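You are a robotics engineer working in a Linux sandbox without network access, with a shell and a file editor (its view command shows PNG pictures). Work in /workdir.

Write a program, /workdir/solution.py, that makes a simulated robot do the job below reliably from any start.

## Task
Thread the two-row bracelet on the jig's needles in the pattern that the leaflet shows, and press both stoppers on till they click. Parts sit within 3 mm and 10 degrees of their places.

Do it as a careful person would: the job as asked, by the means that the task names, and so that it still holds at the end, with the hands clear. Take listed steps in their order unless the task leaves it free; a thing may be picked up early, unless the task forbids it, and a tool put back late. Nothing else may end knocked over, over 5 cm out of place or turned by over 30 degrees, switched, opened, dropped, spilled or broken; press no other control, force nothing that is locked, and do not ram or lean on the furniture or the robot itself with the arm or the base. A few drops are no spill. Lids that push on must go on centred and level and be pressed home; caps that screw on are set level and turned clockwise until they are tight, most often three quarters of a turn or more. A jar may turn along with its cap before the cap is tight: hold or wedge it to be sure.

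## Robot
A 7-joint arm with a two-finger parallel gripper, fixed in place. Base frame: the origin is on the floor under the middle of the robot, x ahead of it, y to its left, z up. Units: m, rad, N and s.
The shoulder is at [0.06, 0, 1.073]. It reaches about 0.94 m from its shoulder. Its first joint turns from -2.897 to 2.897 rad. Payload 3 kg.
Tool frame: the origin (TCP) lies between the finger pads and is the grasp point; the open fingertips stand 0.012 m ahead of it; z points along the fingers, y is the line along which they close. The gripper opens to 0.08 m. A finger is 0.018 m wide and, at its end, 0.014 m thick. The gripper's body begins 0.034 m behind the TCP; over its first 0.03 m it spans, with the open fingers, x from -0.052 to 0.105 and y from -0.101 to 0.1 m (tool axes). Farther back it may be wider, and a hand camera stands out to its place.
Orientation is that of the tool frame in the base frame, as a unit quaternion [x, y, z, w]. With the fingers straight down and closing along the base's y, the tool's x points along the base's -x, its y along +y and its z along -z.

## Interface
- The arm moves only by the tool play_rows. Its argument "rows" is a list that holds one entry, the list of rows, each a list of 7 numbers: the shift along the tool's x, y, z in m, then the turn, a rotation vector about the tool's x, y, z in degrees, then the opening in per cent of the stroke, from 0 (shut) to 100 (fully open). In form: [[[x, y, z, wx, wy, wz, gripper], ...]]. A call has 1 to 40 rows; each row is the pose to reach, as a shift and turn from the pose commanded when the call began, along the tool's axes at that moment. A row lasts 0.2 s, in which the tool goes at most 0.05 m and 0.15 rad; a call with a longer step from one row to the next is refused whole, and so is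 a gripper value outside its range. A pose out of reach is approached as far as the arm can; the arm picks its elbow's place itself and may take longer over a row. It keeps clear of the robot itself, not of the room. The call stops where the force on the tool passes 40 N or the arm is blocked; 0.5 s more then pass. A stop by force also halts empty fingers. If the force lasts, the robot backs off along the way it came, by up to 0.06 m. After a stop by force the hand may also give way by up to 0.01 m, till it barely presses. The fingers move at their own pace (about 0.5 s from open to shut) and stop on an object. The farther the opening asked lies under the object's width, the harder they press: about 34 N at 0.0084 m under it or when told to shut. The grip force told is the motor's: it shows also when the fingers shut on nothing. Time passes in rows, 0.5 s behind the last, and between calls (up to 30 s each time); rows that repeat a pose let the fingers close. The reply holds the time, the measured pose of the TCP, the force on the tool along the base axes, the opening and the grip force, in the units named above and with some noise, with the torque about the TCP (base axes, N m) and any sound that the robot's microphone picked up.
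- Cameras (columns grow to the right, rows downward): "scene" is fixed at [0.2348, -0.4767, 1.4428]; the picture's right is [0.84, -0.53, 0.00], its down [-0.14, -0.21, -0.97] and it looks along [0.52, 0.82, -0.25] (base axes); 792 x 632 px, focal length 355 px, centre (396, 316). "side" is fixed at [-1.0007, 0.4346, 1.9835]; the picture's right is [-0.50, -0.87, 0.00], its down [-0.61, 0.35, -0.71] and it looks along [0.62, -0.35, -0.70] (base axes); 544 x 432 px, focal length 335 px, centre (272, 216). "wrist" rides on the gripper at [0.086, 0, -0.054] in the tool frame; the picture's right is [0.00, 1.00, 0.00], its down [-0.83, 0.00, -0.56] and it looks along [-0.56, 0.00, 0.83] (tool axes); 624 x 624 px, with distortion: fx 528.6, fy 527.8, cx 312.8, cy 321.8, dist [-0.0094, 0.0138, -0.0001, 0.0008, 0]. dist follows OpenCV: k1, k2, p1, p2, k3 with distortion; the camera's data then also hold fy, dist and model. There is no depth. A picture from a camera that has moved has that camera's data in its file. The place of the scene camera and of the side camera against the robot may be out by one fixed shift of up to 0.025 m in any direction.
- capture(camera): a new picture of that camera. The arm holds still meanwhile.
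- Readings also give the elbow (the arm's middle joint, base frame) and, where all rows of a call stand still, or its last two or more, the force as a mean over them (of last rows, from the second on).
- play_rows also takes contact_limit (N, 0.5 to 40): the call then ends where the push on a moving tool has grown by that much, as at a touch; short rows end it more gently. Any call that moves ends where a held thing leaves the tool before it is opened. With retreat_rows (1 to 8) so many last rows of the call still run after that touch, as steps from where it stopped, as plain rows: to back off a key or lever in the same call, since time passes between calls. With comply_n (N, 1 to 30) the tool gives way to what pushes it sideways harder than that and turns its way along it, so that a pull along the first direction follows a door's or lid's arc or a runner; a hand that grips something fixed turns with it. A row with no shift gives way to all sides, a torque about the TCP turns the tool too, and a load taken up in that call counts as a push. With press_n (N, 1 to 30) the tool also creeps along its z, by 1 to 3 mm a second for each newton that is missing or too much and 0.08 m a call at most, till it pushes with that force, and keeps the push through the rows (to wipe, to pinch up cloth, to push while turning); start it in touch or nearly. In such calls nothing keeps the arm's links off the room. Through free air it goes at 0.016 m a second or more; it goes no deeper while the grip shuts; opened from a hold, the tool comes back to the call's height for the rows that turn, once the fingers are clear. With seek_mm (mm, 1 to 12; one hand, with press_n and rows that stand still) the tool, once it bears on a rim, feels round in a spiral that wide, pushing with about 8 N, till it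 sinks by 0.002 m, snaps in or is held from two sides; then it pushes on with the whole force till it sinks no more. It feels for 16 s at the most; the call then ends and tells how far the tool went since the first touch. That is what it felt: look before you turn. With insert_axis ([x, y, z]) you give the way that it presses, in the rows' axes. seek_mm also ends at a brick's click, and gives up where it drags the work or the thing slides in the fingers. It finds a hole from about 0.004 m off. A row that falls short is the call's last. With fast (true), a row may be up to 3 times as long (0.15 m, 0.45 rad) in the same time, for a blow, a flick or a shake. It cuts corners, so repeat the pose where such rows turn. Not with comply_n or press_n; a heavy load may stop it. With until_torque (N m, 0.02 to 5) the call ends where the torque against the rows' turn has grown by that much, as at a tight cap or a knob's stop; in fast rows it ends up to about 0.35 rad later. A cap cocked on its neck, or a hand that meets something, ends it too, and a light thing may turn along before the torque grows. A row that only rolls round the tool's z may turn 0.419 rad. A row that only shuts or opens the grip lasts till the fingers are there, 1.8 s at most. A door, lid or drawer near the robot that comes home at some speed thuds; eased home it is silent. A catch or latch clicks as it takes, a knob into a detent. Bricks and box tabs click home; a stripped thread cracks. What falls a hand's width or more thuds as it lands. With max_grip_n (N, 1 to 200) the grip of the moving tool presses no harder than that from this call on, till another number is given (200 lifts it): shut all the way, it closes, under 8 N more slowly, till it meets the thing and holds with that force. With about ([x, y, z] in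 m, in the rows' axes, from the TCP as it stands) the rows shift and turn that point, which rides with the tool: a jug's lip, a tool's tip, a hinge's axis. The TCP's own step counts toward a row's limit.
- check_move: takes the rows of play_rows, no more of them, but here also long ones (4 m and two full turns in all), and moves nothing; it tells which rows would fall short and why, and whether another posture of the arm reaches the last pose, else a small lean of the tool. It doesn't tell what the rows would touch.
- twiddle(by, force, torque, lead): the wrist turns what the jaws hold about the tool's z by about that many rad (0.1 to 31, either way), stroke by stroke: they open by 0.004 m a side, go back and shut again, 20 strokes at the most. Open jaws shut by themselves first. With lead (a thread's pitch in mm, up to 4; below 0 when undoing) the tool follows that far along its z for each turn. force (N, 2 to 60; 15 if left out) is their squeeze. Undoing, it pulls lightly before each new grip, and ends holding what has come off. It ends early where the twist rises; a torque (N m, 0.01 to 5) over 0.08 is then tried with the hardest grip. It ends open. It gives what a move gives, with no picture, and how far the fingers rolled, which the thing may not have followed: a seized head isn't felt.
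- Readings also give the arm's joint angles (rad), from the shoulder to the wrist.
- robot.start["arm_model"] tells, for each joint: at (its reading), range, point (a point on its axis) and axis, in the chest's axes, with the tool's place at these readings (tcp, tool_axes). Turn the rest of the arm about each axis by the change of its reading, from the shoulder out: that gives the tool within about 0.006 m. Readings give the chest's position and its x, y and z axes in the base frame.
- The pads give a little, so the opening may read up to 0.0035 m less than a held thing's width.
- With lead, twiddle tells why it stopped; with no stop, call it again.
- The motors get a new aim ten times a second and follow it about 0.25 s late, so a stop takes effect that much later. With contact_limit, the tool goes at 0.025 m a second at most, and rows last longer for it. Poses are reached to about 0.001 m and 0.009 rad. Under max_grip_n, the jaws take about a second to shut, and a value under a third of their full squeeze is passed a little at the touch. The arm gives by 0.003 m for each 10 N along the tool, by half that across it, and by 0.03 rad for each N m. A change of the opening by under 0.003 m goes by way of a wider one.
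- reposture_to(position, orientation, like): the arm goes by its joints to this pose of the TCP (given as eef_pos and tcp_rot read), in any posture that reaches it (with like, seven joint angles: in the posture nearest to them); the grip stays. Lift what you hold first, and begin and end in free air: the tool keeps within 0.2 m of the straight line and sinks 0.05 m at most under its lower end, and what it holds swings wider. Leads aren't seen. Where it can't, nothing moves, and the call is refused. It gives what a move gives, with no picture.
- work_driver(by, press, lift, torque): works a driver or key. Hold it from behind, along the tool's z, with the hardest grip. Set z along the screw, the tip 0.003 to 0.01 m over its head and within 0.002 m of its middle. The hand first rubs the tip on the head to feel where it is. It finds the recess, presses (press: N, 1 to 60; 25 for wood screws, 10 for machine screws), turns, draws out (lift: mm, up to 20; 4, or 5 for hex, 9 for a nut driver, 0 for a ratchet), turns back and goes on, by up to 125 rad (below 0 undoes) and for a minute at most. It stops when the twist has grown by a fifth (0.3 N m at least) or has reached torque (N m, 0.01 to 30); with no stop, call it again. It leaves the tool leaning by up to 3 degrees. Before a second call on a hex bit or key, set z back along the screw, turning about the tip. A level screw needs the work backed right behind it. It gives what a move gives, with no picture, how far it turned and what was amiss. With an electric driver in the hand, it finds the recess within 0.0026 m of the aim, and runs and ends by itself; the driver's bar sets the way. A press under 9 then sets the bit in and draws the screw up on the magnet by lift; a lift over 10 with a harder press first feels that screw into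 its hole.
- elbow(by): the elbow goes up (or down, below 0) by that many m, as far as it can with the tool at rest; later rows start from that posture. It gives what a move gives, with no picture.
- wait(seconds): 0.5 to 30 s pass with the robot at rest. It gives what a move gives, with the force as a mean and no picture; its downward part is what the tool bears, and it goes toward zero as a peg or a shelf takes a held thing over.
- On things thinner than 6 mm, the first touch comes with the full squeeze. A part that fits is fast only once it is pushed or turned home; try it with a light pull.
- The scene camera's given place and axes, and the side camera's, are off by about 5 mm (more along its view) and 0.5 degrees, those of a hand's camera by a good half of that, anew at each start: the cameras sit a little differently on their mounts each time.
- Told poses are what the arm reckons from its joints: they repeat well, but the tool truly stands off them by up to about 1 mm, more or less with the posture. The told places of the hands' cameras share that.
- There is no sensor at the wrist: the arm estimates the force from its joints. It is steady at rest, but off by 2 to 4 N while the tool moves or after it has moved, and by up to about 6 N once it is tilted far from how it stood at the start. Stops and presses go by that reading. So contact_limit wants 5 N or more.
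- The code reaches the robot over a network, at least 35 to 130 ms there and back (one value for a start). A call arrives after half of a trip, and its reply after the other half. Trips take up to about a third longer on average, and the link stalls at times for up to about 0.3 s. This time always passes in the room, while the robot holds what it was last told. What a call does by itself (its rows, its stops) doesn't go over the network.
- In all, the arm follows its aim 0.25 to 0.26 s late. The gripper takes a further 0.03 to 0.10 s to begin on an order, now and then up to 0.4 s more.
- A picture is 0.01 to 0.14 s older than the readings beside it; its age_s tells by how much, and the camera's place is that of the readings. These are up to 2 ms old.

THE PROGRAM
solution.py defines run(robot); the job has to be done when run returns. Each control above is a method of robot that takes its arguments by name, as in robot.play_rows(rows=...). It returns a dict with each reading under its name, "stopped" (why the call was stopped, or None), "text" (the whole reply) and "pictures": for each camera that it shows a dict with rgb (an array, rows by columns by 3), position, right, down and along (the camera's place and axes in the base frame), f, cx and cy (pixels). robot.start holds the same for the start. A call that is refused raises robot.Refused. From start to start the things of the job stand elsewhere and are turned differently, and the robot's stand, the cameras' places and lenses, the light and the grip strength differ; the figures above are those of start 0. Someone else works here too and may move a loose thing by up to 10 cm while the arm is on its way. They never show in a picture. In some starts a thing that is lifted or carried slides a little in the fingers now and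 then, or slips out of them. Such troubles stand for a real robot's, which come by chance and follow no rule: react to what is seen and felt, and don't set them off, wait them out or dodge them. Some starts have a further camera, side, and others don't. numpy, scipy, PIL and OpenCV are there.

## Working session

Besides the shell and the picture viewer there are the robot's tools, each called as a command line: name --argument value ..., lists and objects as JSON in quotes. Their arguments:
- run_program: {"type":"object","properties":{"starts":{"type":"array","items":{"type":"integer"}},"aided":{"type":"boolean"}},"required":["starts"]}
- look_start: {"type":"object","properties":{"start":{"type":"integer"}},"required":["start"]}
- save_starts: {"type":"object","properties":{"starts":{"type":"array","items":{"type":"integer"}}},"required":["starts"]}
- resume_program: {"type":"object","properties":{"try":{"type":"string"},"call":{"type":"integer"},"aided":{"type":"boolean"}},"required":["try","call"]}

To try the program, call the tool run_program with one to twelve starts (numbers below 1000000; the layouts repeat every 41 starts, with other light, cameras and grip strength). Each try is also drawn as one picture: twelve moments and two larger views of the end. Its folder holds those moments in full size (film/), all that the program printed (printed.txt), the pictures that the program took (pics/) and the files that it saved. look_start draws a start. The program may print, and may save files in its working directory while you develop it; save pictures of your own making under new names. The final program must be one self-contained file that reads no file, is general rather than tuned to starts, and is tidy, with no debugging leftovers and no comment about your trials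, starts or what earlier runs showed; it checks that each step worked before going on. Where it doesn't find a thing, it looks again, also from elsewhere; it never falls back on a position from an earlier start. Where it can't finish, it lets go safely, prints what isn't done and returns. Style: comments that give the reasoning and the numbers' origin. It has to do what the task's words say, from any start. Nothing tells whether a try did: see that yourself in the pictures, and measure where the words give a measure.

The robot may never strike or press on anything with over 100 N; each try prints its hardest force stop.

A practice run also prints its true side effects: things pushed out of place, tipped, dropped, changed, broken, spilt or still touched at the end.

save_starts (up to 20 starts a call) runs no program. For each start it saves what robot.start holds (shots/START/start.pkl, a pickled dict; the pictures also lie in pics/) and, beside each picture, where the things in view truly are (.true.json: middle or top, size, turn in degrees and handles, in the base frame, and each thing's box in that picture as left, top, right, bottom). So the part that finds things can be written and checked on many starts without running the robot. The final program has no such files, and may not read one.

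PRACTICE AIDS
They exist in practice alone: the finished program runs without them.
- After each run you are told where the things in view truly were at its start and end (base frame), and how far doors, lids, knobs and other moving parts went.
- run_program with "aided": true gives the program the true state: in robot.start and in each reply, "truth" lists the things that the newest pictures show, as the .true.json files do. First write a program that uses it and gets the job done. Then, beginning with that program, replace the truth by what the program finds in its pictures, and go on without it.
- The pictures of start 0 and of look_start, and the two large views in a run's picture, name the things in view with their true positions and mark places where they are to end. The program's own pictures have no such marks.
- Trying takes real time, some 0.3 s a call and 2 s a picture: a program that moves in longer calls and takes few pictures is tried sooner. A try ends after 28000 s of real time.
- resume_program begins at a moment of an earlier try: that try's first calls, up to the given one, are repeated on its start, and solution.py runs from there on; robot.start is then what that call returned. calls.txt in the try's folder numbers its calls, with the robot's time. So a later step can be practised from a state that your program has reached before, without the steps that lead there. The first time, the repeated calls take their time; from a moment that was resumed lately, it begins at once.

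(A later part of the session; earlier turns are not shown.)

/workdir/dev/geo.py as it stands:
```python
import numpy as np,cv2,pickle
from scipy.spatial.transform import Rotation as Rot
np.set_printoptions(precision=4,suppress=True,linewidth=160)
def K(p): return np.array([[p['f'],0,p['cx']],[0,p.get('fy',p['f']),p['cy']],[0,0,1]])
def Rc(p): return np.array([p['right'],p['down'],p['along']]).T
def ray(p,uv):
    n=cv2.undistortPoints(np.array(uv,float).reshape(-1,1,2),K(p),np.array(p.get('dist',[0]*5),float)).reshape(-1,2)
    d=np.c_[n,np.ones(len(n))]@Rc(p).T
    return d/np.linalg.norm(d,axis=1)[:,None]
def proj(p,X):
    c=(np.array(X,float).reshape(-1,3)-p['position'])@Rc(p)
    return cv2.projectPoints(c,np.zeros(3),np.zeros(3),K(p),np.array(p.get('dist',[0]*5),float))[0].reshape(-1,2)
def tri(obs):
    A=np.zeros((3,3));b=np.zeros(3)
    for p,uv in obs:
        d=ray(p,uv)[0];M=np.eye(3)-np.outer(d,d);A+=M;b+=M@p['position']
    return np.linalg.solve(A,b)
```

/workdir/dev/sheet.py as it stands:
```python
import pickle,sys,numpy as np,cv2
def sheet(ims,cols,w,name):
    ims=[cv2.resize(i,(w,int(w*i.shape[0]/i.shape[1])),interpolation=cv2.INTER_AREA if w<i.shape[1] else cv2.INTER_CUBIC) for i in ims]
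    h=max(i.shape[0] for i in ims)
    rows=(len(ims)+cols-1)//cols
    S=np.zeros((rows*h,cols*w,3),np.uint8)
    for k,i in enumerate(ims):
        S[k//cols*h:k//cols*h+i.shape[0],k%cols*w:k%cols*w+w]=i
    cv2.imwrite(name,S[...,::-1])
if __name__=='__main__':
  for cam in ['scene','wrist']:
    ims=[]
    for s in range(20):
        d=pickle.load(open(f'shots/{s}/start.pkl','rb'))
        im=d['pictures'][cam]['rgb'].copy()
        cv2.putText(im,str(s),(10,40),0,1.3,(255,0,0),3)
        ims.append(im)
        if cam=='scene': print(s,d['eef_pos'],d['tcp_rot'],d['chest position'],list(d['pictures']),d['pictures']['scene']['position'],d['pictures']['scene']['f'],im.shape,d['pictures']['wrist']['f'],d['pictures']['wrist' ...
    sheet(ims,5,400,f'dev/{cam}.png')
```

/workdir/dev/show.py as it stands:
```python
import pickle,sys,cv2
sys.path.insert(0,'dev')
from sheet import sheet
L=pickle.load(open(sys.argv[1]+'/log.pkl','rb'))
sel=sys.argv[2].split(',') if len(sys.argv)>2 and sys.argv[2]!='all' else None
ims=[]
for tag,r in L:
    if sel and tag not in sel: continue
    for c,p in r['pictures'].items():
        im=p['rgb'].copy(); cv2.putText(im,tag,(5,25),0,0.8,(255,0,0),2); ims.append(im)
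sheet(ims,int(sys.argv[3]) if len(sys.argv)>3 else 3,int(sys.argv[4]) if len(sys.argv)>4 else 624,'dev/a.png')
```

run_program --starts '[1]' --aided true

```text
start 1: the program ran to its end; ended at 71 s after 64 calls; force stops 0; side effects: none; picture: runs/006_start1/film.png
truly, at the start (base frame, m): end bar middle [0.625, -0.138, 0.749], turned 135.0 degrees; teal barrel bead middle [0.676, 0.417, 0.747], turned 156.0 degrees; cream barrel bead middle [0.487, -0.018, 0.747], turned -112.0 degrees; spacer bar middle [0.566, -0.232, 0.748], turned 93.0 degrees; cream barrel bead middle [0.583, 0.516, 0.747], turned -50.0 degrees; orange barrel bead middle [0.446, 0.1, 0.747], turned -177.0 degrees; spacer bar middle [0.405, 0.028, 0.744], turned -70.0 degrees; orange barrel bead middle [0.677, 0.51, 0.747], turned -104.0 degrees; teal barrel bead middle [0.585, 0.376, 0.751], turned -175.0 degrees; teal barrel bead middle [0.504, 0.095, 0.747], turned -45.0 degrees; orange barrel bead middle [0.445, 0.268, 0.747], turned -114.0 degrees; spacer bar middle [0.438, -0.1, 0.744], turned 115.0 degrees; orange barrel bead middle [0.432, 0.144, 0.747], turned -173.0 degrees; cream barrel bead middle [0.447, 0.207, 0.747], turned 70.0 degrees; spacer bar middle [0.441, -0.191, 0.744], turned 83.0 degrees; cream barrel bead middle [0.41, 0.341, 0.747], turned -166.0 degrees
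truly, at the end (base frame, m): end bar middle [0.574, 0.07, 0.765], turned -90.0 degrees; teal barrel bead middle [0.676, 0.417, 0.747], turned 156.0 degrees; cream barrel bead middle [0.487, -0.018, 0.747], turned -112.0 degrees; cream barrel bead middle [0.583, 0.516, 0.747], turned -50.0 degrees; orange barrel bead middle [0.446, 0.1, 0.747], turned -177.0 degrees; spacer bar middle [0.405, 0.028, 0.744], turned -70.0 degrees; orange barrel bead middle [0.677, 0.51, 0.747], turned -104.0 degrees; teal barrel bead middle [0.574, 0.081, 0.777], turned -147.0 degrees; teal barrel bead middle [0.504, 0.095, 0.747], turned -45.0 degrees; orange barrel bead middle [0.445, 0.268, 0.747], turned -114.0 degrees; spacer bar middle [0.438, -0.1, 0.744], turned 115.0 degrees; orange barrel bead middle [0.432, 0.144, 0.747], turned -173.0 degrees; cream barrel bead middle [0.447, 0.207, 0.747], turned 70.0 degrees; spacer bar middle [0.441, -0.191, 0.744], turned 83.0 degrees; cream barrel bead middle [0.574, 0.06, 0.777], turned -136.0 degrees; teal barrel bead middle [0.514, 0.515, 0.747], turned -144.0 degrees
  0.2 -0.3] rot [-0.0573  0.0992  0.1006] F [-1.1, 0.4, -0.9] op 0.0296 0.0 t 50.6 None []
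go [0.41  0.341 0.765] err mm [ 0.  -0.4  0.5] rot [-0.0573  0.0993  0.1581] F [0.7, -0.5, -0.4] op 0.0296 0.0 t 51.7 None []
go [0.41   0.341  0.7535] err mm [ 0.1  0.6 -0.2] rot [-0.0573  0.0992 -0.4108] F [-0.4, -1.2, 0.0] op 0.0296 0.1 t 52.8 None []
go [0.4101 0.3416 0.7533] err mm [0. 0. 0.] rot [0. 0. 0.] F [-0.9, -1.1, -0.3] op 0.017 21.2 t 54.5 None []
go [0.41  0.341 0.96 ] err mm [-0.7 -0.8 -0.8] rot [-0.2403 -0.271   0.1006] F [0.1, -0.4, -0.6] op 0.017 20.8 t 56.3 None []
go [0.574  0.0604 0.96  ] err mm [ 0.9  0.1 -0.2] rot [ 0.1621  0.3242 -0.1621] F [-0.4, -1.1, -0.6] op 0.017 20.8 t 58.7 None []
go [0.574  0.0604 0.9365] err mm [-0.6  0.5 -0.7] rot [ 0.1621 -0.1621 -0.1621] F [-0.3, -0.6, -0.1] op 0.017 21.1 t 59.9 None []
go [0.574  0.0604 0.9265] err mm [ 0.3 -0.5  0.5] rot [ 0.2431 -0.2431  0.3242] F [-0.7, -1.1, 0.3] op 0.017 20.3 t 61.3 None []
go [0.574  0.0604 0.901 ] err mm [-0.3  0.  -0.6] rot [-0.2431  0.081   0.1621] F [-0.6, -1.7, 0.3] op 0.017 21.4 t 63.1 None []
clock: 63.1
eef_pos: [0.5737, 0.0604, 0.9004]
tcp_rot: [0.708, -0.706, 0.001, 0.002]
ft_force: [-0.6, -1.7, 0.3]
wrist_torque: [0.09, -0.18, -0.08]
opening: 0.017
grasp_force: 21.4
joint angles: [0.021, 0.18, 0.096, 2.334, -0.037, 0.634, -1.428]
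elbow: [0.1972, 0.0109, 1.369]
joints allow a turn about the tool's z of: [3.665, -2.269]
chest position: [-0.0, 0.0, 1.0732]
chest axes: [[1.0, 0.0, 0.0], [0.0, 1.0, 0.0], [0.0, 0.0, 1.0]]
go [0.5737 0.0604 0.9004] err mm [0.  0.  0.1] rot [-0.0812  0.0809 -0.0001] F [-0.6, -1.2, -0.6] op 0.0318 0.1 t 64.9 None []
clock: 64.9
eef_pos: [0.5737, 0.0604, 0.9005]
tcp_rot: [0.708, -0.706, 0.001, 0.003]
ft_force: [-0.6, -1.2, -0.6]
mean force: [-0.52, -1.39, -0.41]
wrist_torque: [0.07, -0.18, -0.04]
opening: 0.0318
grasp_force: 0.1
joint angles: [0.021, 0.18, 0.096, 2.334, -0.037, 0.634, -1.428]
elbow: [0.1972, 0.0109, 1.369]
joints allow a turn about the tool's z of: [3.665, -2.269]
chest position: [-0.0, 0.0, 1.0732]
chest axes: [[1.0, 0.0, 0.0], [0.0, 1.0, 0.0], [0.0, 0.0, 1.0]]
heard: thud
go [0.574  0.0604 0.96  ] err mm [ 0.3 -0.1 -0.3] rot [0. 0. 0.] F [-0.8, -0.2, -1.4] op 0.0318 0.1 t 66.0 None []
go [0.5  0.07 0.96] err mm [-0.4  0.6  0.6] rot [-0.3438  0.     -0.    ] F [0.4, -1.5, 1.2] op 0.0799 0.0 t 69.1 None []
go [0.5  0.07 0.96] err mm [-0.3  0.1  0.4] rot [0.1146 0.1146 0.    ] F [0.6, -0.9, -0.6] op 0.0 16.8 t 70.6 None []
```

```bash
cd /workdir; grep -E "^go|heard" runs/006_start1/printed.txt | cut -c1-200|head -40; python3 dev/show.py runs/006_start1 Epre,Eat,Eshut,Eabove,Enear,Ein,Erel,Tpre,Tshut,Tabove,Tnear,Tin,Cpre,Cabove,Crel,j6 4 500
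```

```text
go [0.3503 0.1607 0.96  ] err mm [-0.6 -0.4 -0.3] rot [-0.1146  0.1146  0.0001] F [-1.5, -1.8, 0.2] op 0.0799 0.0 t 1.6 None []
go [ 0.625 -0.138  0.96 ] err mm [0.5 0.9 0.7] rot [-0.1058  0.0438 -0.0282] F [-1.2, -1.3, -0.9] op 0.0255 0.1 t 5.0 None []
go [ 0.625 -0.138  0.804] err mm [ 1.  -0.5 -0.2] rot [ 0.0182 -0.2555 -0.0282] F [0.5, -0.8, 0.8] op 0.0255 0.1 t 7.4 None []
go [ 0.625 -0.138  0.769] err mm [-0.1  0.9  0.3] rot [ 0.0438  0.1058 -0.0282] F [-0.4, 0.2, -0.6] op 0.0255 0.0 t 8.5 None []
go [ 0.625  -0.138   0.7575] err mm [-0.2 -0.6 -0.4] rot [ 0.1935  0.1678 -0.0282] F [-0.4, -1.3, 0.0] op 0.0255 0.1 t 9.6 None []
go [ 0.6248 -0.1386  0.7571] err mm [0.1 0.1 0.1] rot [-0.1497 -0.062   0.0001] F [-0.7, -1.3, 0.0] op 0.0137 20.6 t 11.3 None []
go [ 0.625 -0.138  0.96 ] err mm [-0.8  0.2  0.5] rot [ 0.062  -0.1497 -0.0282] F [1.1, -1.5, -1.3] op 0.0137 21.6 t 13.1 None []
go [0.574  0.0704 0.96  ] err mm [-0.5 -0.2 -0.1] rot [-0.     0.    -0.081] F [-0.1, -0.9, -1.8] op 0.0137 21.0 t 17.3 None []
go [0.574  0.0704 0.9365] err mm [-0.4 -0.4 -0.2] rot [-0.     -0.      0.3242] F [0.6, -1.0, -0.1] op 0.0137 21.2 t 18.5 None []
go [0.574  0.0704 0.9265] err mm [ 0.7 -0.1  0.1] rot [-0.      0.     -0.1621] F [-0.8, -0.1, -0.7] op 0.0137 21.0 t 19.9 None []
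go [0.574  0.0704 0.901 ] err mm [-0.1  0.  -0.3] rot [-0.      0.     -0.1621] F [-0.2, 0.3, -0.3] op 0.0137 21.1 t 21.7 None []
go [0.5739 0.0704 0.9007] err mm [-0.1  0.   0. ] rot [0. 0. 0.] F [0.2, -0.1, 0.0] op 0.0318 0.1 t 23.4 None []
heard: thud
go [0.574  0.0704 0.96  ] err mm [-0.1  0.   0.8] rot [0. 0. 0.] F [-0.2, -0.7, 0.2] op 0.0318 0.1 t 24.7 None []
go [0.5739 0.0704 0.96  ] err mm [ 0.1  0.  -0.7] rot [0. 0. 0.] F [0.4, -1.0, 0.4] op 0.0318 0.2 t 25.5 None []
go [0.585 0.376 0.96 ] err mm [-0.4  0.8  0.2] rot [-0.2557 -0.0153  0.1006] F [-0.4, -1.1, -0.6] op 0.03 0.1 t 27.5 None []
go [0.585 0.376 0.804] err mm [-1.2  0.   0.1] rot [ 0.1719 -0.2977  0.2572] F [-0.1, -0.8, 0.2] op 0.03 0.0 t 29.2 None []
go [0.585 0.376 0.769] err mm [0.4 0.2 0. ] rot [ 0.2403  0.271  -0.155 ] F [-1.1, -0.9, 1.0] op 0.03 0.0 t 30.3 None []
go [0.585  0.376  0.7575] err mm [-0.2 -0.1  0.5] rot [-0.271   0.2403 -0.155 ] F [-0.1, -1.2, -0.9] op 0.03 0.2 t 31.4 None []
go [0.5848 0.3759 0.758 ] err mm [-0.1  0.1 -0.1] rot [0.0008 0.001  0.4122] F [-0.7, -1.3, -0.3] op 0.0166 20.7 t 33.1 None []
go [0.585 0.376 0.96 ] err mm [-0.7 -1.3  0.2] rot [ 0.2139 -0.1412 -0.2544] F [-0.3, -1.1, 0.3] op 0.0166 21.0 t 35.1 None []
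go [0.574  0.0804 0.96  ] err mm [ 0.1  0.6 -0.2] rot [-0.081  -0.081  -0.1621] F [-0.8, -0.4, 0.4] op 0.0166 20.5 t 37.3 None []
go [0.574  0.0804 0.9365] err mm [ 0.1  0.5 -0.1] rot [-0.081  -0.081  -0.1621] F [0.4, -0.3, -0.6] op 0.0166 21.3 t 38.5 None []
go [0.574  0.0804 0.9265] err mm [-0.1 -1.  -0.2] rot [-0.081  -0.081   0.3242] F [-0.2, -1.5, 0.7] op 0.0166 21.3 t 39.9 None []
go [0.574  0.0804 0.901 ] err mm [ 0.   0.9 -0.2] rot [-0.162  0.    -0.081] F [-1.0, -0.1, -0.5] op 0.0166 20.8 t 41.7 None []
go [0.574  0.0813 0.9008] err mm [ 0.1 -0.1  0.3] rot [ 0.5668 -0.0814  0.0001] F [0.3, 0.0, 0.2] op 0.0314 0.0 t 43.4 None []
heard: thud
go [0.574  0.0804 0.96  ] err mm [ 0.2 -0.3  0.2] rot [ 0.0002 -0.0003  0.081 ] F [0.2, -1.2, -0.7] op 0.0314 0.0 t 44.6 None []
go [0.5742 0.0801 0.96  ] err mm [0.1 0.  0. ] rot [-0.0002  0.0003 -0.081 ] F [-0.1, -1.5, -0.6] op 0.0314 0.0 t 45.4 None []
go [0.41  0.341 0.96 ] err mm [-0.5 -0.1 -0.6] rot [-0.0573  0.0992  0.1006] F [-0.9, 0.2, -1.0] op 0.0296 0.0 t 48.2 None []
go [0.41  0.341 0.8  ] err mm [-0.8  0.2 -0.3] rot [-0.0573  0.0992  0.1006] F [-1.1, 0.4, -0.9] op 0.0296 0.0 t 50.6 None []
go [0.41  0.341 0.765] err mm [ 0.  -0.4  0.5] rot [-0.0573  0.0993  0.1581] F [0.7, -0.5, -0.4] op 0.0296 0.0 t 51.7 None []
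go [0.41   0.341  0.7535] err mm [ 0.1  0.6 -0.2] rot [-0.0573  0.0992 -0.4108] F [-0.4, -1.2, 0.0] op 0.0296 0.1 t 52.8 None []
go [0.4101 0.3416 0.7533] err mm [0. 0. 0.] rot [0. 0. 0.] F [-0.9, -1.1, -0.3] op 0.017 21.2 t 54.5 None []
go [0.41  0.341 0.96 ] err mm [-0.7 -0.8 -0.8] rot [-0.2403 -0.271   0.1006] F [0.1, -0.4, -0.6] op 0.017 20.8 t 56.3 None []
go [0.574  0.0604 0.96  ] err mm [ 0.9  0.1 -0.2] rot [ 0.1621  0.3242 -0.1621] F [-0.4, -1.1, -0.6] op 0.017 20.8 t 58.7 None []
go [0.574  0.0604 0.9365] err mm [-0.6  0.5 -0.7] rot [ 0.1621 -0.1621 -0.1621] F [-0.3, -0.6, -0.1] op 0.017 21.1 t 59.9 None []
go [0.574  0.0604 0.9265] err mm [ 0.3 -0.5  0.5] rot [ 0.2431 -0.2431  0.3242] F [-0.7, -1.1, 0.3] op 0.017 20.3 t 61.3 None []
go [0.574  0.0604 0.901 ] err mm [-0.3  0.  -0.6] rot [-0.2431  0.081   0.1621] F [-0.6, -1.7, 0.3] op 0.017 21.4 t 63.1 None []
go [0.5737 0.0604 0.9004] err mm [0.  0.  0.1] rot [-0.0812  0.0809 -0.0001] F [-0.6, -1.2, -0.6] op 0.0318 0.1 t 64.9 None []
```

View /workdir/dev/a.png

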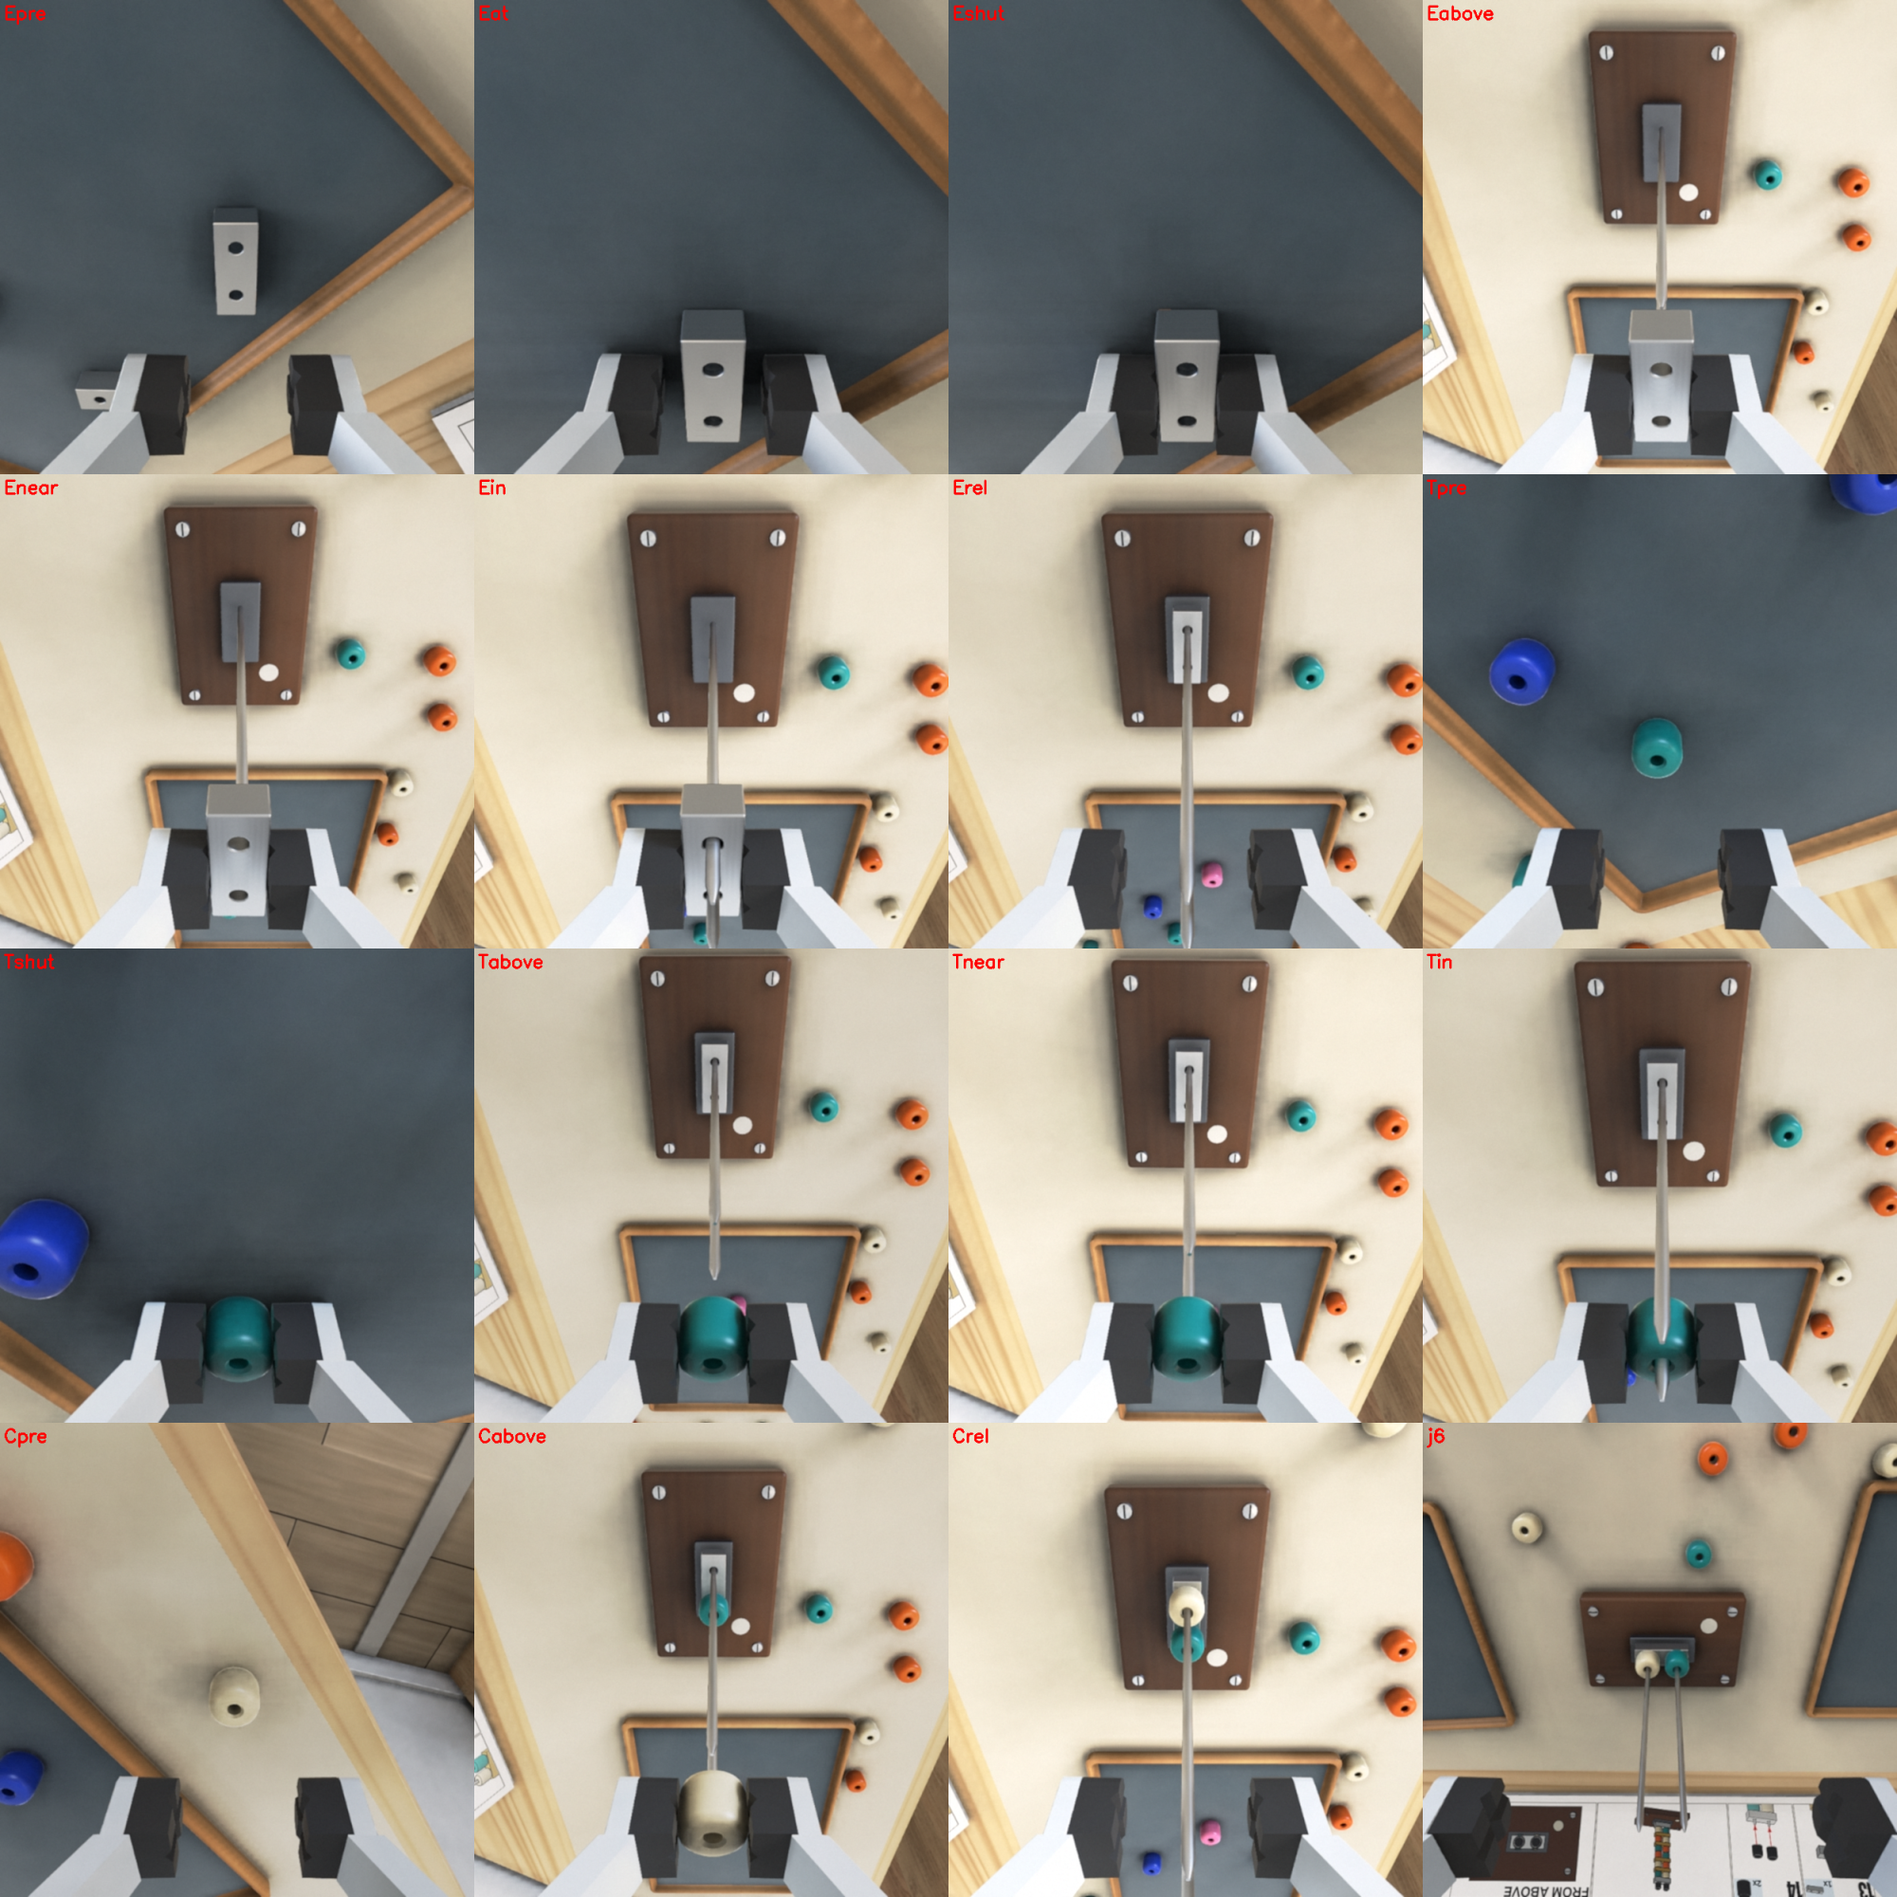

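```bash
cd /workdir; ls runs/006_start1/film; cat > dev/a.py <<'E'
import sys; sys.path.insert(0,'dev')
from geo import *
from sheet import sheet
ims=[]
for s in [1,3,16,4,7,15,6,17,10]:
    d=pickle.load(open(f'shots/{s}/start.pkl','rb'));p=d['pictures']['scene']
    R=Rot.from_quat(d['tcp_rot']).as_matrix();t=np.array(d['eef_pos'])
    k=5
    im=cv2.resize(p['rgb'],None,fx=k,fy=k,interpolation=cv2.INTER_CUBIC)
    for x in (-0.1,-0.05,0,0.05,0.1):
        a,b=(proj(p,[t+R@[x,0,0.012],t+R@[x,0,-0.25]])+0.5)*k; cv2.line(im,tuple(a.astype(int)),tuple(b.astype(int)),(255,0,0),1)
    for z in (0,-0.05,-0.1,-0.15,-0.2):
        a,b=(proj(p,[t+R@[-0.1,0,z],t+R@[0.1,0,z]])+0.5)*k; cv2.line(im,tuple(a.astype(int)),tuple(b.astype(int)),(0,160,0),1)
    c=(proj(p,[t+R@[0,0,-0.1]])[0]*k); r=int(0.17*p['f']*k/np.linalg.norm(t+R@[0,0,-0.1]-p['position'])*1.2)
    im=cv2.getRectSubPix(im,(2*r,2*r),tuple(c)); ims.append(im)
sheet(ims,3,600,'dev/a.png')
E
python3 dev/a.py
```

```text
00_0s.png
01_7s.png
02_13s.png
03_24s.png
04_29s.png
05_35s.png
06_42s.png
07_48s.png
08_55s.png
09_65s.png
10_71s.png
11_71s.png
```

View /workdir/dev/a.png

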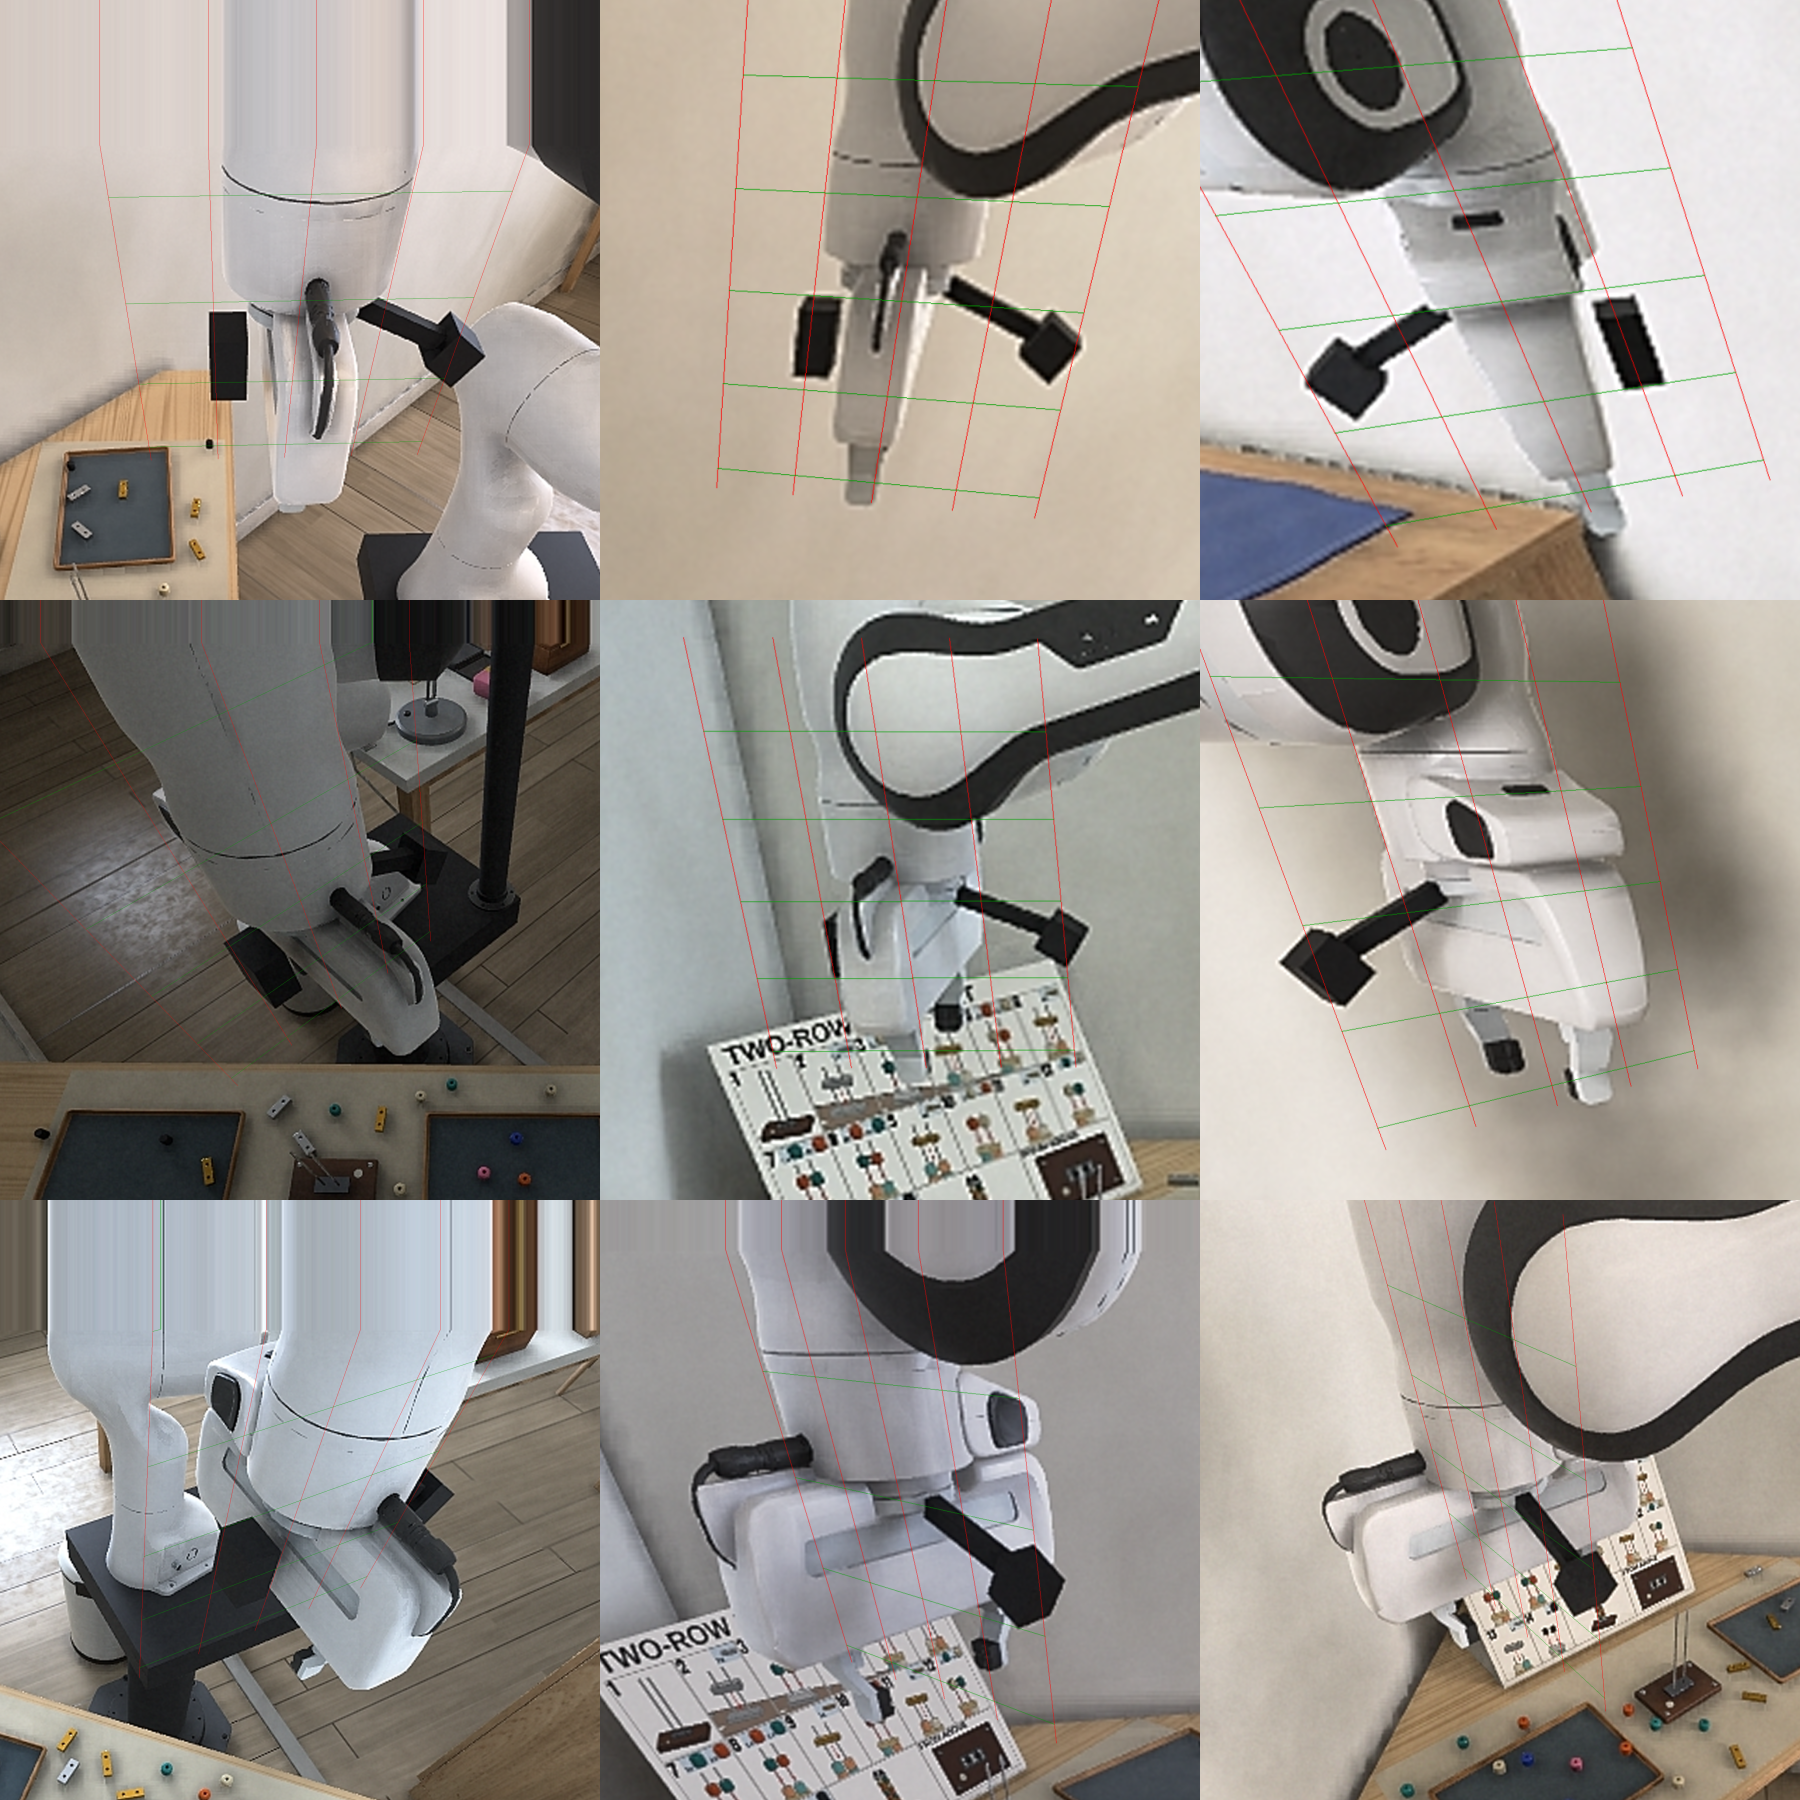

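```bash
cd /workdir; mkdir -p src; cat > src/a_base.py <<'E'
import cv2
import numpy as np
from scipy import ndimage
from scipy.optimize import least_squares
from scipy.spatial.transform import Rotation

MM = 1e-3
UP = np.array([0.0, 0.0, 1.0])

TABLE_GUESS = 0.74
PLATE = np.array([80, 120, 12]) * MM
BLOCK = np.array([22, 48, 8]) * MM
MARKS = np.array([[-30, 50, 13.5], [-30, -50, 13.5], [30, 50, 13.5], [30, -50, 13.5], [-18, 34, 12.2]]) * MM
MOUNT = np.array([0.086, 0.0, -0.054])


def turn(axis, degrees):
    return Rotation.from_euler(axis, degrees, degrees=True).as_matrix()


def pose(position=(0, 0, 0), rotation=np.eye(3)):
    out = np.eye(4)
    out[:3, :3], out[:3, 3] = rotation, position
    return out


def inverse(frame):
    return pose(-frame[:3, :3].T @ frame[:3, 3], frame[:3, :3].T)


def apply(frame, points):
    return np.asarray(points) @ frame[:3, :3].T + frame[:3, 3]


def small_pose(six):
    return pose(six[:3], Rotation.from_rotvec(six[3:]).as_matrix())


def hand(yaw, pitch=0.0):
    return turn("z", yaw) @ turn("y", 180 + pitch)


def heading(vector):
    return np.degrees(np.arctan2(vector[1], vector[0]))


def wrap(degrees, period=360):
    return (degrees + period / 2) % period - period / 2


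class View:
    def __init__(self, picture, fix=np.eye(4)):
        self.rgb = np.asarray(picture["rgb"], np.float32)
        axes = np.array([picture["right"], picture["down"], picture["along"]], float).T
        self.told = pose(picture["position"], Rotation.from_matrix(axes).as_matrix())
        self.frame = self.told @ fix
        self.lens = np.array([[picture["f"], 0, picture["cx"]],
                              [0, picture.get("fy", picture["f"]), picture["cy"]], [0, 0, 1.0]])
        self.dist = np.array(picture.get("dist", np.zeros(5)), float)

    def pixels(self, local):
        depth = np.maximum(local[..., 2], 1e-3)
        x, y = np.clip(local[..., 0] / depth, -1.5, 1.5), np.clip(local[..., 1] / depth, -1.5, 1.5)
        k1, k2, p1, p2, k3 = self.dist
        r2 = x * x + y * y
        gain = 1 + r2 * (k1 + r2 * (k2 + r2 * k3))
        u = x * gain + 2 * p1 * x * y + p2 * (r2 + 2 * x * x)
        v = y * gain + p1 * (r2 + 2 * y * y) + 2 * p2 * x * y
        return np.stack([u * self.lens[0, 0] + self.lens[0, 2], v * self.lens[1, 1] + self.lens[1, 2]], -1)

    def project(self, points):
        return self.pixels(apply(inverse(self.frame), points))

    def rays(self, pixels):
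        flat = cv2.undistortPoints(np.asarray(pixels, float).reshape(-1, 1, 2), self.lens, self.dist)
        return np.c_[flat.reshape(-1, 2), np.ones(len(flat))] @ self.frame[:3, :3].T

    def on_level(self, pixels, height):
        rays, eye = self.rays(pixels), self.frame[:3, 3]
        return eye + rays * ((height - eye[2]) / rays[:, 2:])

    def sample(self, pixels, image=None):
        image = self.rgb if image is None else image
        grid = np.asarray(pixels, np.float32)
        return cv2.remap(image, grid[..., 0], grid[..., 1], cv2.INTER_LINEAR, borderMode=cv2.BORDER_REPLICATE)

    def inside(self, pixels, border=0):
        rows, columns = self.rgb.shape[:2]
        return ((pixels >= border) & (pixels <= np.array([columns, rows]) - 1 - border)).all(-1)

    def flatten(self, frame, xs, ys):
        grid = np.stack([*np.meshgrid(xs, ys, indexing="ij"), np.zeros((len(xs), len(ys)))], -1)
        pixels = self.project(apply(frame, grid))
        return self.sample(pixels), self.inside(pixels)


def jig_template(yaw, step):
    ticks = np.arange(-78 * MM, 78.1 * MM, step / 2)
    grid = np.stack([*np.meshgrid(ticks, ticks, indexing="ij")], -1) @ turn("z", yaw)[:2, :2]
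    image = np.full(grid.shape[:2] + (3,), (185, 175, 150), np.float32)
    image[(abs(grid) < PLATE[:2] / 2).all(-1)] = (85, 55, 42)
    image[(abs(grid) < BLOCK[:2] / 2).all(-1)] = (95, 98, 105)
    for mark, radius in zip(MARKS, (4, 4, 4, 4, 6)):
        image[np.linalg.norm(grid - mark[:2], axis=-1) < radius * MM] = (190, 188, 180)
    return cv2.GaussianBlur(image, (0, 0), 1.5)[::2, ::2]


def tones(rgb):
    log = np.log(rgb + 8)
    return np.dstack([log.mean(-1), 3 * (log[..., 0] - log[..., 1])]).astype(np.float32)


def mark_pixels(view, jig):
    found = np.full((len(MARKS), 2), np.nan)
    ticks = np.arange(-11 * MM, 11.1 * MM, 0.25 * MM)
    for index, mark in enumerate(MARKS):
        radius = (6 if index == 4 else 4) * MM
        patch, seen = view.flatten(jig @ pose(mark), ticks, ticks)
        blue = patch[..., 2]
        ground = np.percentile(blue, 30)
        disc = (np.hypot(*np.meshgrid(ticks, ticks)) < radius + 2 * MM) * 1.0
        disc_in = (np.hypot(*np.meshgrid(ticks, ticks)) < radius) * 1.0
        kernel = disc_in / disc_in.sum() - (disc - disc_in) / (disc - disc_in).sum()
        score = cv2.filter2D(np.minimum(blue / ground, 2.2), -1, kernel.astype(np.float32), borderType=cv2.BORDER_REPLICATE)
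        score[np.hypot(*np.meshgrid(ticks, ticks)) > 6 * MM] = 0
        row, column = np.unravel_index(score.argmax(), score.shape)
        if score.max() < 0.5:
            continue
        near = np.hypot(*np.meshgrid(ticks - ticks[column], ticks - ticks[row])) < radius + 1.5 * MM
        if not seen[near].all():
            continue
        level = (ground + np.percentile(blue[near], 80)) / 2
        points = cv2.findNonZero(((blue > level) & near).astype(np.uint8))
        moments = cv2.moments(cv2.convexHull(points))
        if not 0.6 < moments["m00"] * (0.25 * MM) ** 2 / (np.pi * radius ** 2) < 1.5:
            continue
        centre = ticks[0] + np.array([moments["m01"], moments["m10"]]) / moments["m00"] * 0.25 * MM
        found[index] = view.project(apply(jig, mark + [*centre, 0]))
    return found


def spot_jig(view, table):
    step = 2 * MM
    middle = view.on_level([[312, 260]], table)[0]
    ticks = np.arange(-0.4, 0.4, step)
    flat, seen = view.flatten(pose([*middle[:2], table + PLATE[2]]), ticks, ticks)
    image = tones(cv2.GaussianBlur(flat, (0, 0), 0.7))
    whole = cv2.erode(seen.astype(np.uint8), np.ones((61, 61), np.uint8))[39:-39, 39:-39]
    guesses = []
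    for yaw in range(0, 360, 5):
        score = cv2.matchTemplate(image, tones(jig_template(yaw, step)), cv2.TM_CCOEFF_NORMED) * whole
        row, column = np.unravel_index(score.argmax(), score.shape)
        guesses.append((score.max(), yaw, middle[0] + ticks[row + 39], middle[1] + ticks[column + 39]))
    for score, yaw, x, y in sorted(guesses, reverse=True)[:4]:
        jig = pose([x, y, table], turn("z", yaw))
        marks = mark_pixels(view, jig)
        if score > 0.6 and not np.isnan(marks).any():
            jig, _, miss = fit_jig([(view, marks)], jig, False)
            if miss < 1.5:
                return jig
    return None


def fit_jig(sightings, jig, with_camera):
    def unpack(x):
        return jig @ pose(x[:3], turn("z", np.degrees(x[3]))), small_pose(x[4:]) if with_camera else None

    def misses(x):
        frame, fix = unpack(x)
        out = []
        for view, marks in sightings:
            camera = view.told @ fix if with_camera else view.frame
            out.append((view.pixels(apply(inverse(camera) @ frame, MARKS)) - marks)[~np.isnan(marks)])
        prior = [x[4:7] / (4 * MM), x[7:] / 0.008] if with_camera else []
        return np.concatenate(out + [0.4 * np.asarray(p) for p in prior])

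    fit = least_squares(misses, np.zeros(10 if with_camera else 4), x_scale=MM, loss="soft_l1", f_scale=0.7)
    return *unpack(fit.x), float(np.sqrt(np.mean(fit.fun ** 2)))
E
cat > dev/a.py <<'E'
import sys,pickle,time; sys.path.insert(0,'src')
from a_base import *
np.set_printoptions(precision=4,suppress=True,linewidth=160)
for s in range(28):
    d=pickle.load(open(f'shots/{s}/start.pkl','rb'));v=View(d['pictures']['wrist']);t=time.time()
    j=spot_jig(v,0.74)
    print(s,None if j is None else (j[:3,3],round(heading(j[:3,0]),1),round(heading(j[:3,3]),1),np.hypot(*j[:2,3]).round(3)),round(time.time()-t,2))
L=pickle.load(open('runs/006_start1/log.pkl','rb'))+pickle.load(open('runs/005_start1/log.pkl','rb'))
M=[]
for tag,r in L:
    v=View(r['pictures']['wrist']);T=pose(r['eef_pos'],Rotation.from_quat(r['tcp_rot']).as_matrix())
    M.append(np.r_[apply(inverse(v.told),T[:3,3])*1e3,Rotation.from_matrix(v.told[:3,:3].T@T[:3,:3]).as_rotvec(degrees=True)])
M=np.array(M);print(M.mean(0),M.std(0))
jig=pose([0.574,0.0704,0.74])
S=[(View(r['pictures']['wrist']),mark_pixels(View(r['pictures']['wrist']),jig)) for tag,r in L if tag[0] in 'jlo' or 'above' in tag or 'rel' in tag]
print([(~np.isnan(m[:,0])).sum() for v,m in S])
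j,f,m=fit_jig(S,jig,True);print(j,f,m)
import a_base
def res(x):
    a=x.reshape(5,3)
    return np.concatenate([(v.pixels(apply(inverse(v.told@f)@j,a))-m)[~np.isnan(m)] for v,m in S])
r=least_squares(res,MARKS.ravel(),x_scale=1e-3);print(r.x.reshape(5,3)*1e3,r.fun.std())
for v,m in S: print((v.pixels(apply(inverse(v.told@f)@j,r.x.reshape(5,3)))-m).ravel().round(1))
E
python3 dev/a.py
```

```text
0 None 1.01
1 (array([0.5734, 0.072 , 0.7407]), np.float64(-0.0), np.float64(7.2), np.float64(0.578)) 0.93
2 (array([0.357 , 0.4561, 0.742 ]), np.float64(44.6), np.float64(52.0), np.float64(0.579)) 1.02
3 (array([0.6062, 0.0377, 0.7462]), np.float64(0.1), np.float64(3.6), np.float64(0.607)) 0.91
4 (array([0.4061, 0.4051, 0.7397]), np.float64(45.1), np.float64(44.9), np.float64(0.574)) 0.99
5 None 0.99
6 (array([0.3586, 0.4552, 0.74  ]), np.float64(45.1), np.float64(51.8), np.float64(0.58)) 0.93
7 None 0.93
8 (array([0.2503, 0.454 , 0.7458]), np.float64(44.9), np.float64(61.1), np.float64(0.518)) 0.9
9 (array([ 0.5024, -0.2076,  0.7449]), np.float64(-45.1), np.float64(-22.5), np.float64(0.544)) 0.89
10 None 0.9
11 None 0.91
12 (array([0.5411, 0.0326, 0.7368]), np.float64(-0.1), np.float64(3.4), np.float64(0.542)) 0.88
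13 (array([0.3509, 0.4595, 0.7456]), np.float64(44.8), np.float64(52.6), np.float64(0.578)) 0.91
14 (array([0.6082, 0.0334, 0.7432]), np.float64(-0.3), np.float64(3.1), np.float64(0.609)) 0.9
15 None 0.97
16 (array([0.6134, 0.1053, 0.7378]), np.float64(-0.2), np.float64(9.7), np.float64(0.622)) 0.93
17 (array([0.575 , 0.0692, 0.7421]), np.float64(-0.1), np.float64(6.9), np.float64(0.579)) 0.95
18 (array([0.4071, 0.4029, 0.7376]), np.float64(44.6), np.float64(44.7), np.float64(0.573)) 0.95
19 (array([ 0.4593, -0.4069,  0.737 ]), np.float64(-45.4), np.float64(-41.5), np.float64(0.614)) 0.95
20 None 0.97
21 (array([0.5056, 0.1441, 0.7441]), np.float64(0.2), np.float64(15.9), np.float64(0.526)) 0.93
22 (array([0.607 , 0.0334, 0.7429]), np.float64(-0.3), np.float64(3.1), np.float64(0.608)) 0.92
23 None 0.96
24 None 0.97
25 None 0.93
26 None 0.9
27 (array([ 0.5082, -0.2095,  0.7432]), np.float64(-45.2), np.float64(-22.4), np.float64(0.55)) 0.92
[  0.0671  40.4871  93.8737  26.8532  26.8409 -87.0063] [0.2026 0.1976 0.1851 0.0839 0.0714 0.0635]
[np.int64(5), np.int64(5), np.int64(5), np.int64(5), np.int64(5), np.int64(5), np.int64(5), np.int64(5), np.int64(5), np.int64(0), np.int64(5), np.int64(5), np.int64(5), np.int64(5), np.int64(5), np.int64(5), np.int64(5)]
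[[ 1.      0.0007  0.      0.5739]
 [-0.0007  1.      0.      0.0704]
 [ 0.      0.      1.      0.7426]
 [ 0.      0.      0.      1.    ]] [[ 1.     -0.0005 -0.0026  0.0001]
 [ 0.0005  1.     -0.0008  0.002 ]
 [ 0.0026  0.0008  1.     -0.0007]
 [ 0.      0.      0.      1.    ]] 0.2992414479892745
[[-30.0449  50.0337  13.3164]
 [-30.0347 -50.0203  13.5501]
 [ 30.0551  49.9899  13.4439]
 [ 30.0554 -49.9906  13.4024]
 [-17.9529  34.0438  12.3196]] 0.28885006098986515
[-0.3  0.2 -0.4  0.4 -0.3  0.1 -0.2  0.1 -0.3  0.2]
[0.  0.4 0.  0.5 0.1 0.3 0.3 0.6 0.1 0.4]
[ 0.1  0.   0.1  0.1  0.1 -0.1  0.2  0.1  0.1  0.1]
[-0.1 -0.  -0.1  0.1 -0.1 -0.3  0.1  0.  -0.2 -0. ]
[-0.4  0.2 -0.2  0.1 -0.3  0.  -0.3 -0.1 -0.3  0.1]
[-0.  -0.2 -0.  -0.6 -0.2 -0.3 -0.1 -0.6 -0.1 -0.3]
[-0.3 -0.1 -0.3  0.1 -0.3  0.1 -0.1  0.3 -0.3  0. ]
[-0.1 -0.1 -0.  -0.1  0.1  0.   0.1  0.1 -0.  -0.1]
[-0.1 -0.  -0.1  0.1 -0.1  0.   0.   0.  -0.  -0.1]
[nan nan nan nan nan nan nan nan nan nan]
[-0.3 -0.2 -0.1 -0.2 -0.3 -0.2  0.  -0.2 -0.2 -0.1]
[ 0.3 -0.2  0.4 -0.1  0.2  0.   0.3 -0.   0.4  0.1]
[ 0.3 -0.5  0.3 -0.7  1.8 -0.4  0.4 -0.5  0.3 -0.5]
[-0.3 -0.4 -0.3 -0.6 -0.3 -0.5 -0.4 -0.7 -0.1 -0.4]
[0.1 0.3 0.3 0.4 0.1 0.3 0.3 0.2 0.3 0.1]
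[0.2 0.1 0.2 0.4 0.2 0.2 0.2 0.1 0.1 0.1]
[ 0.1 -0.1  0.3  0.   0.2  0.3  0.3  0.3  0.  -0.1]
```

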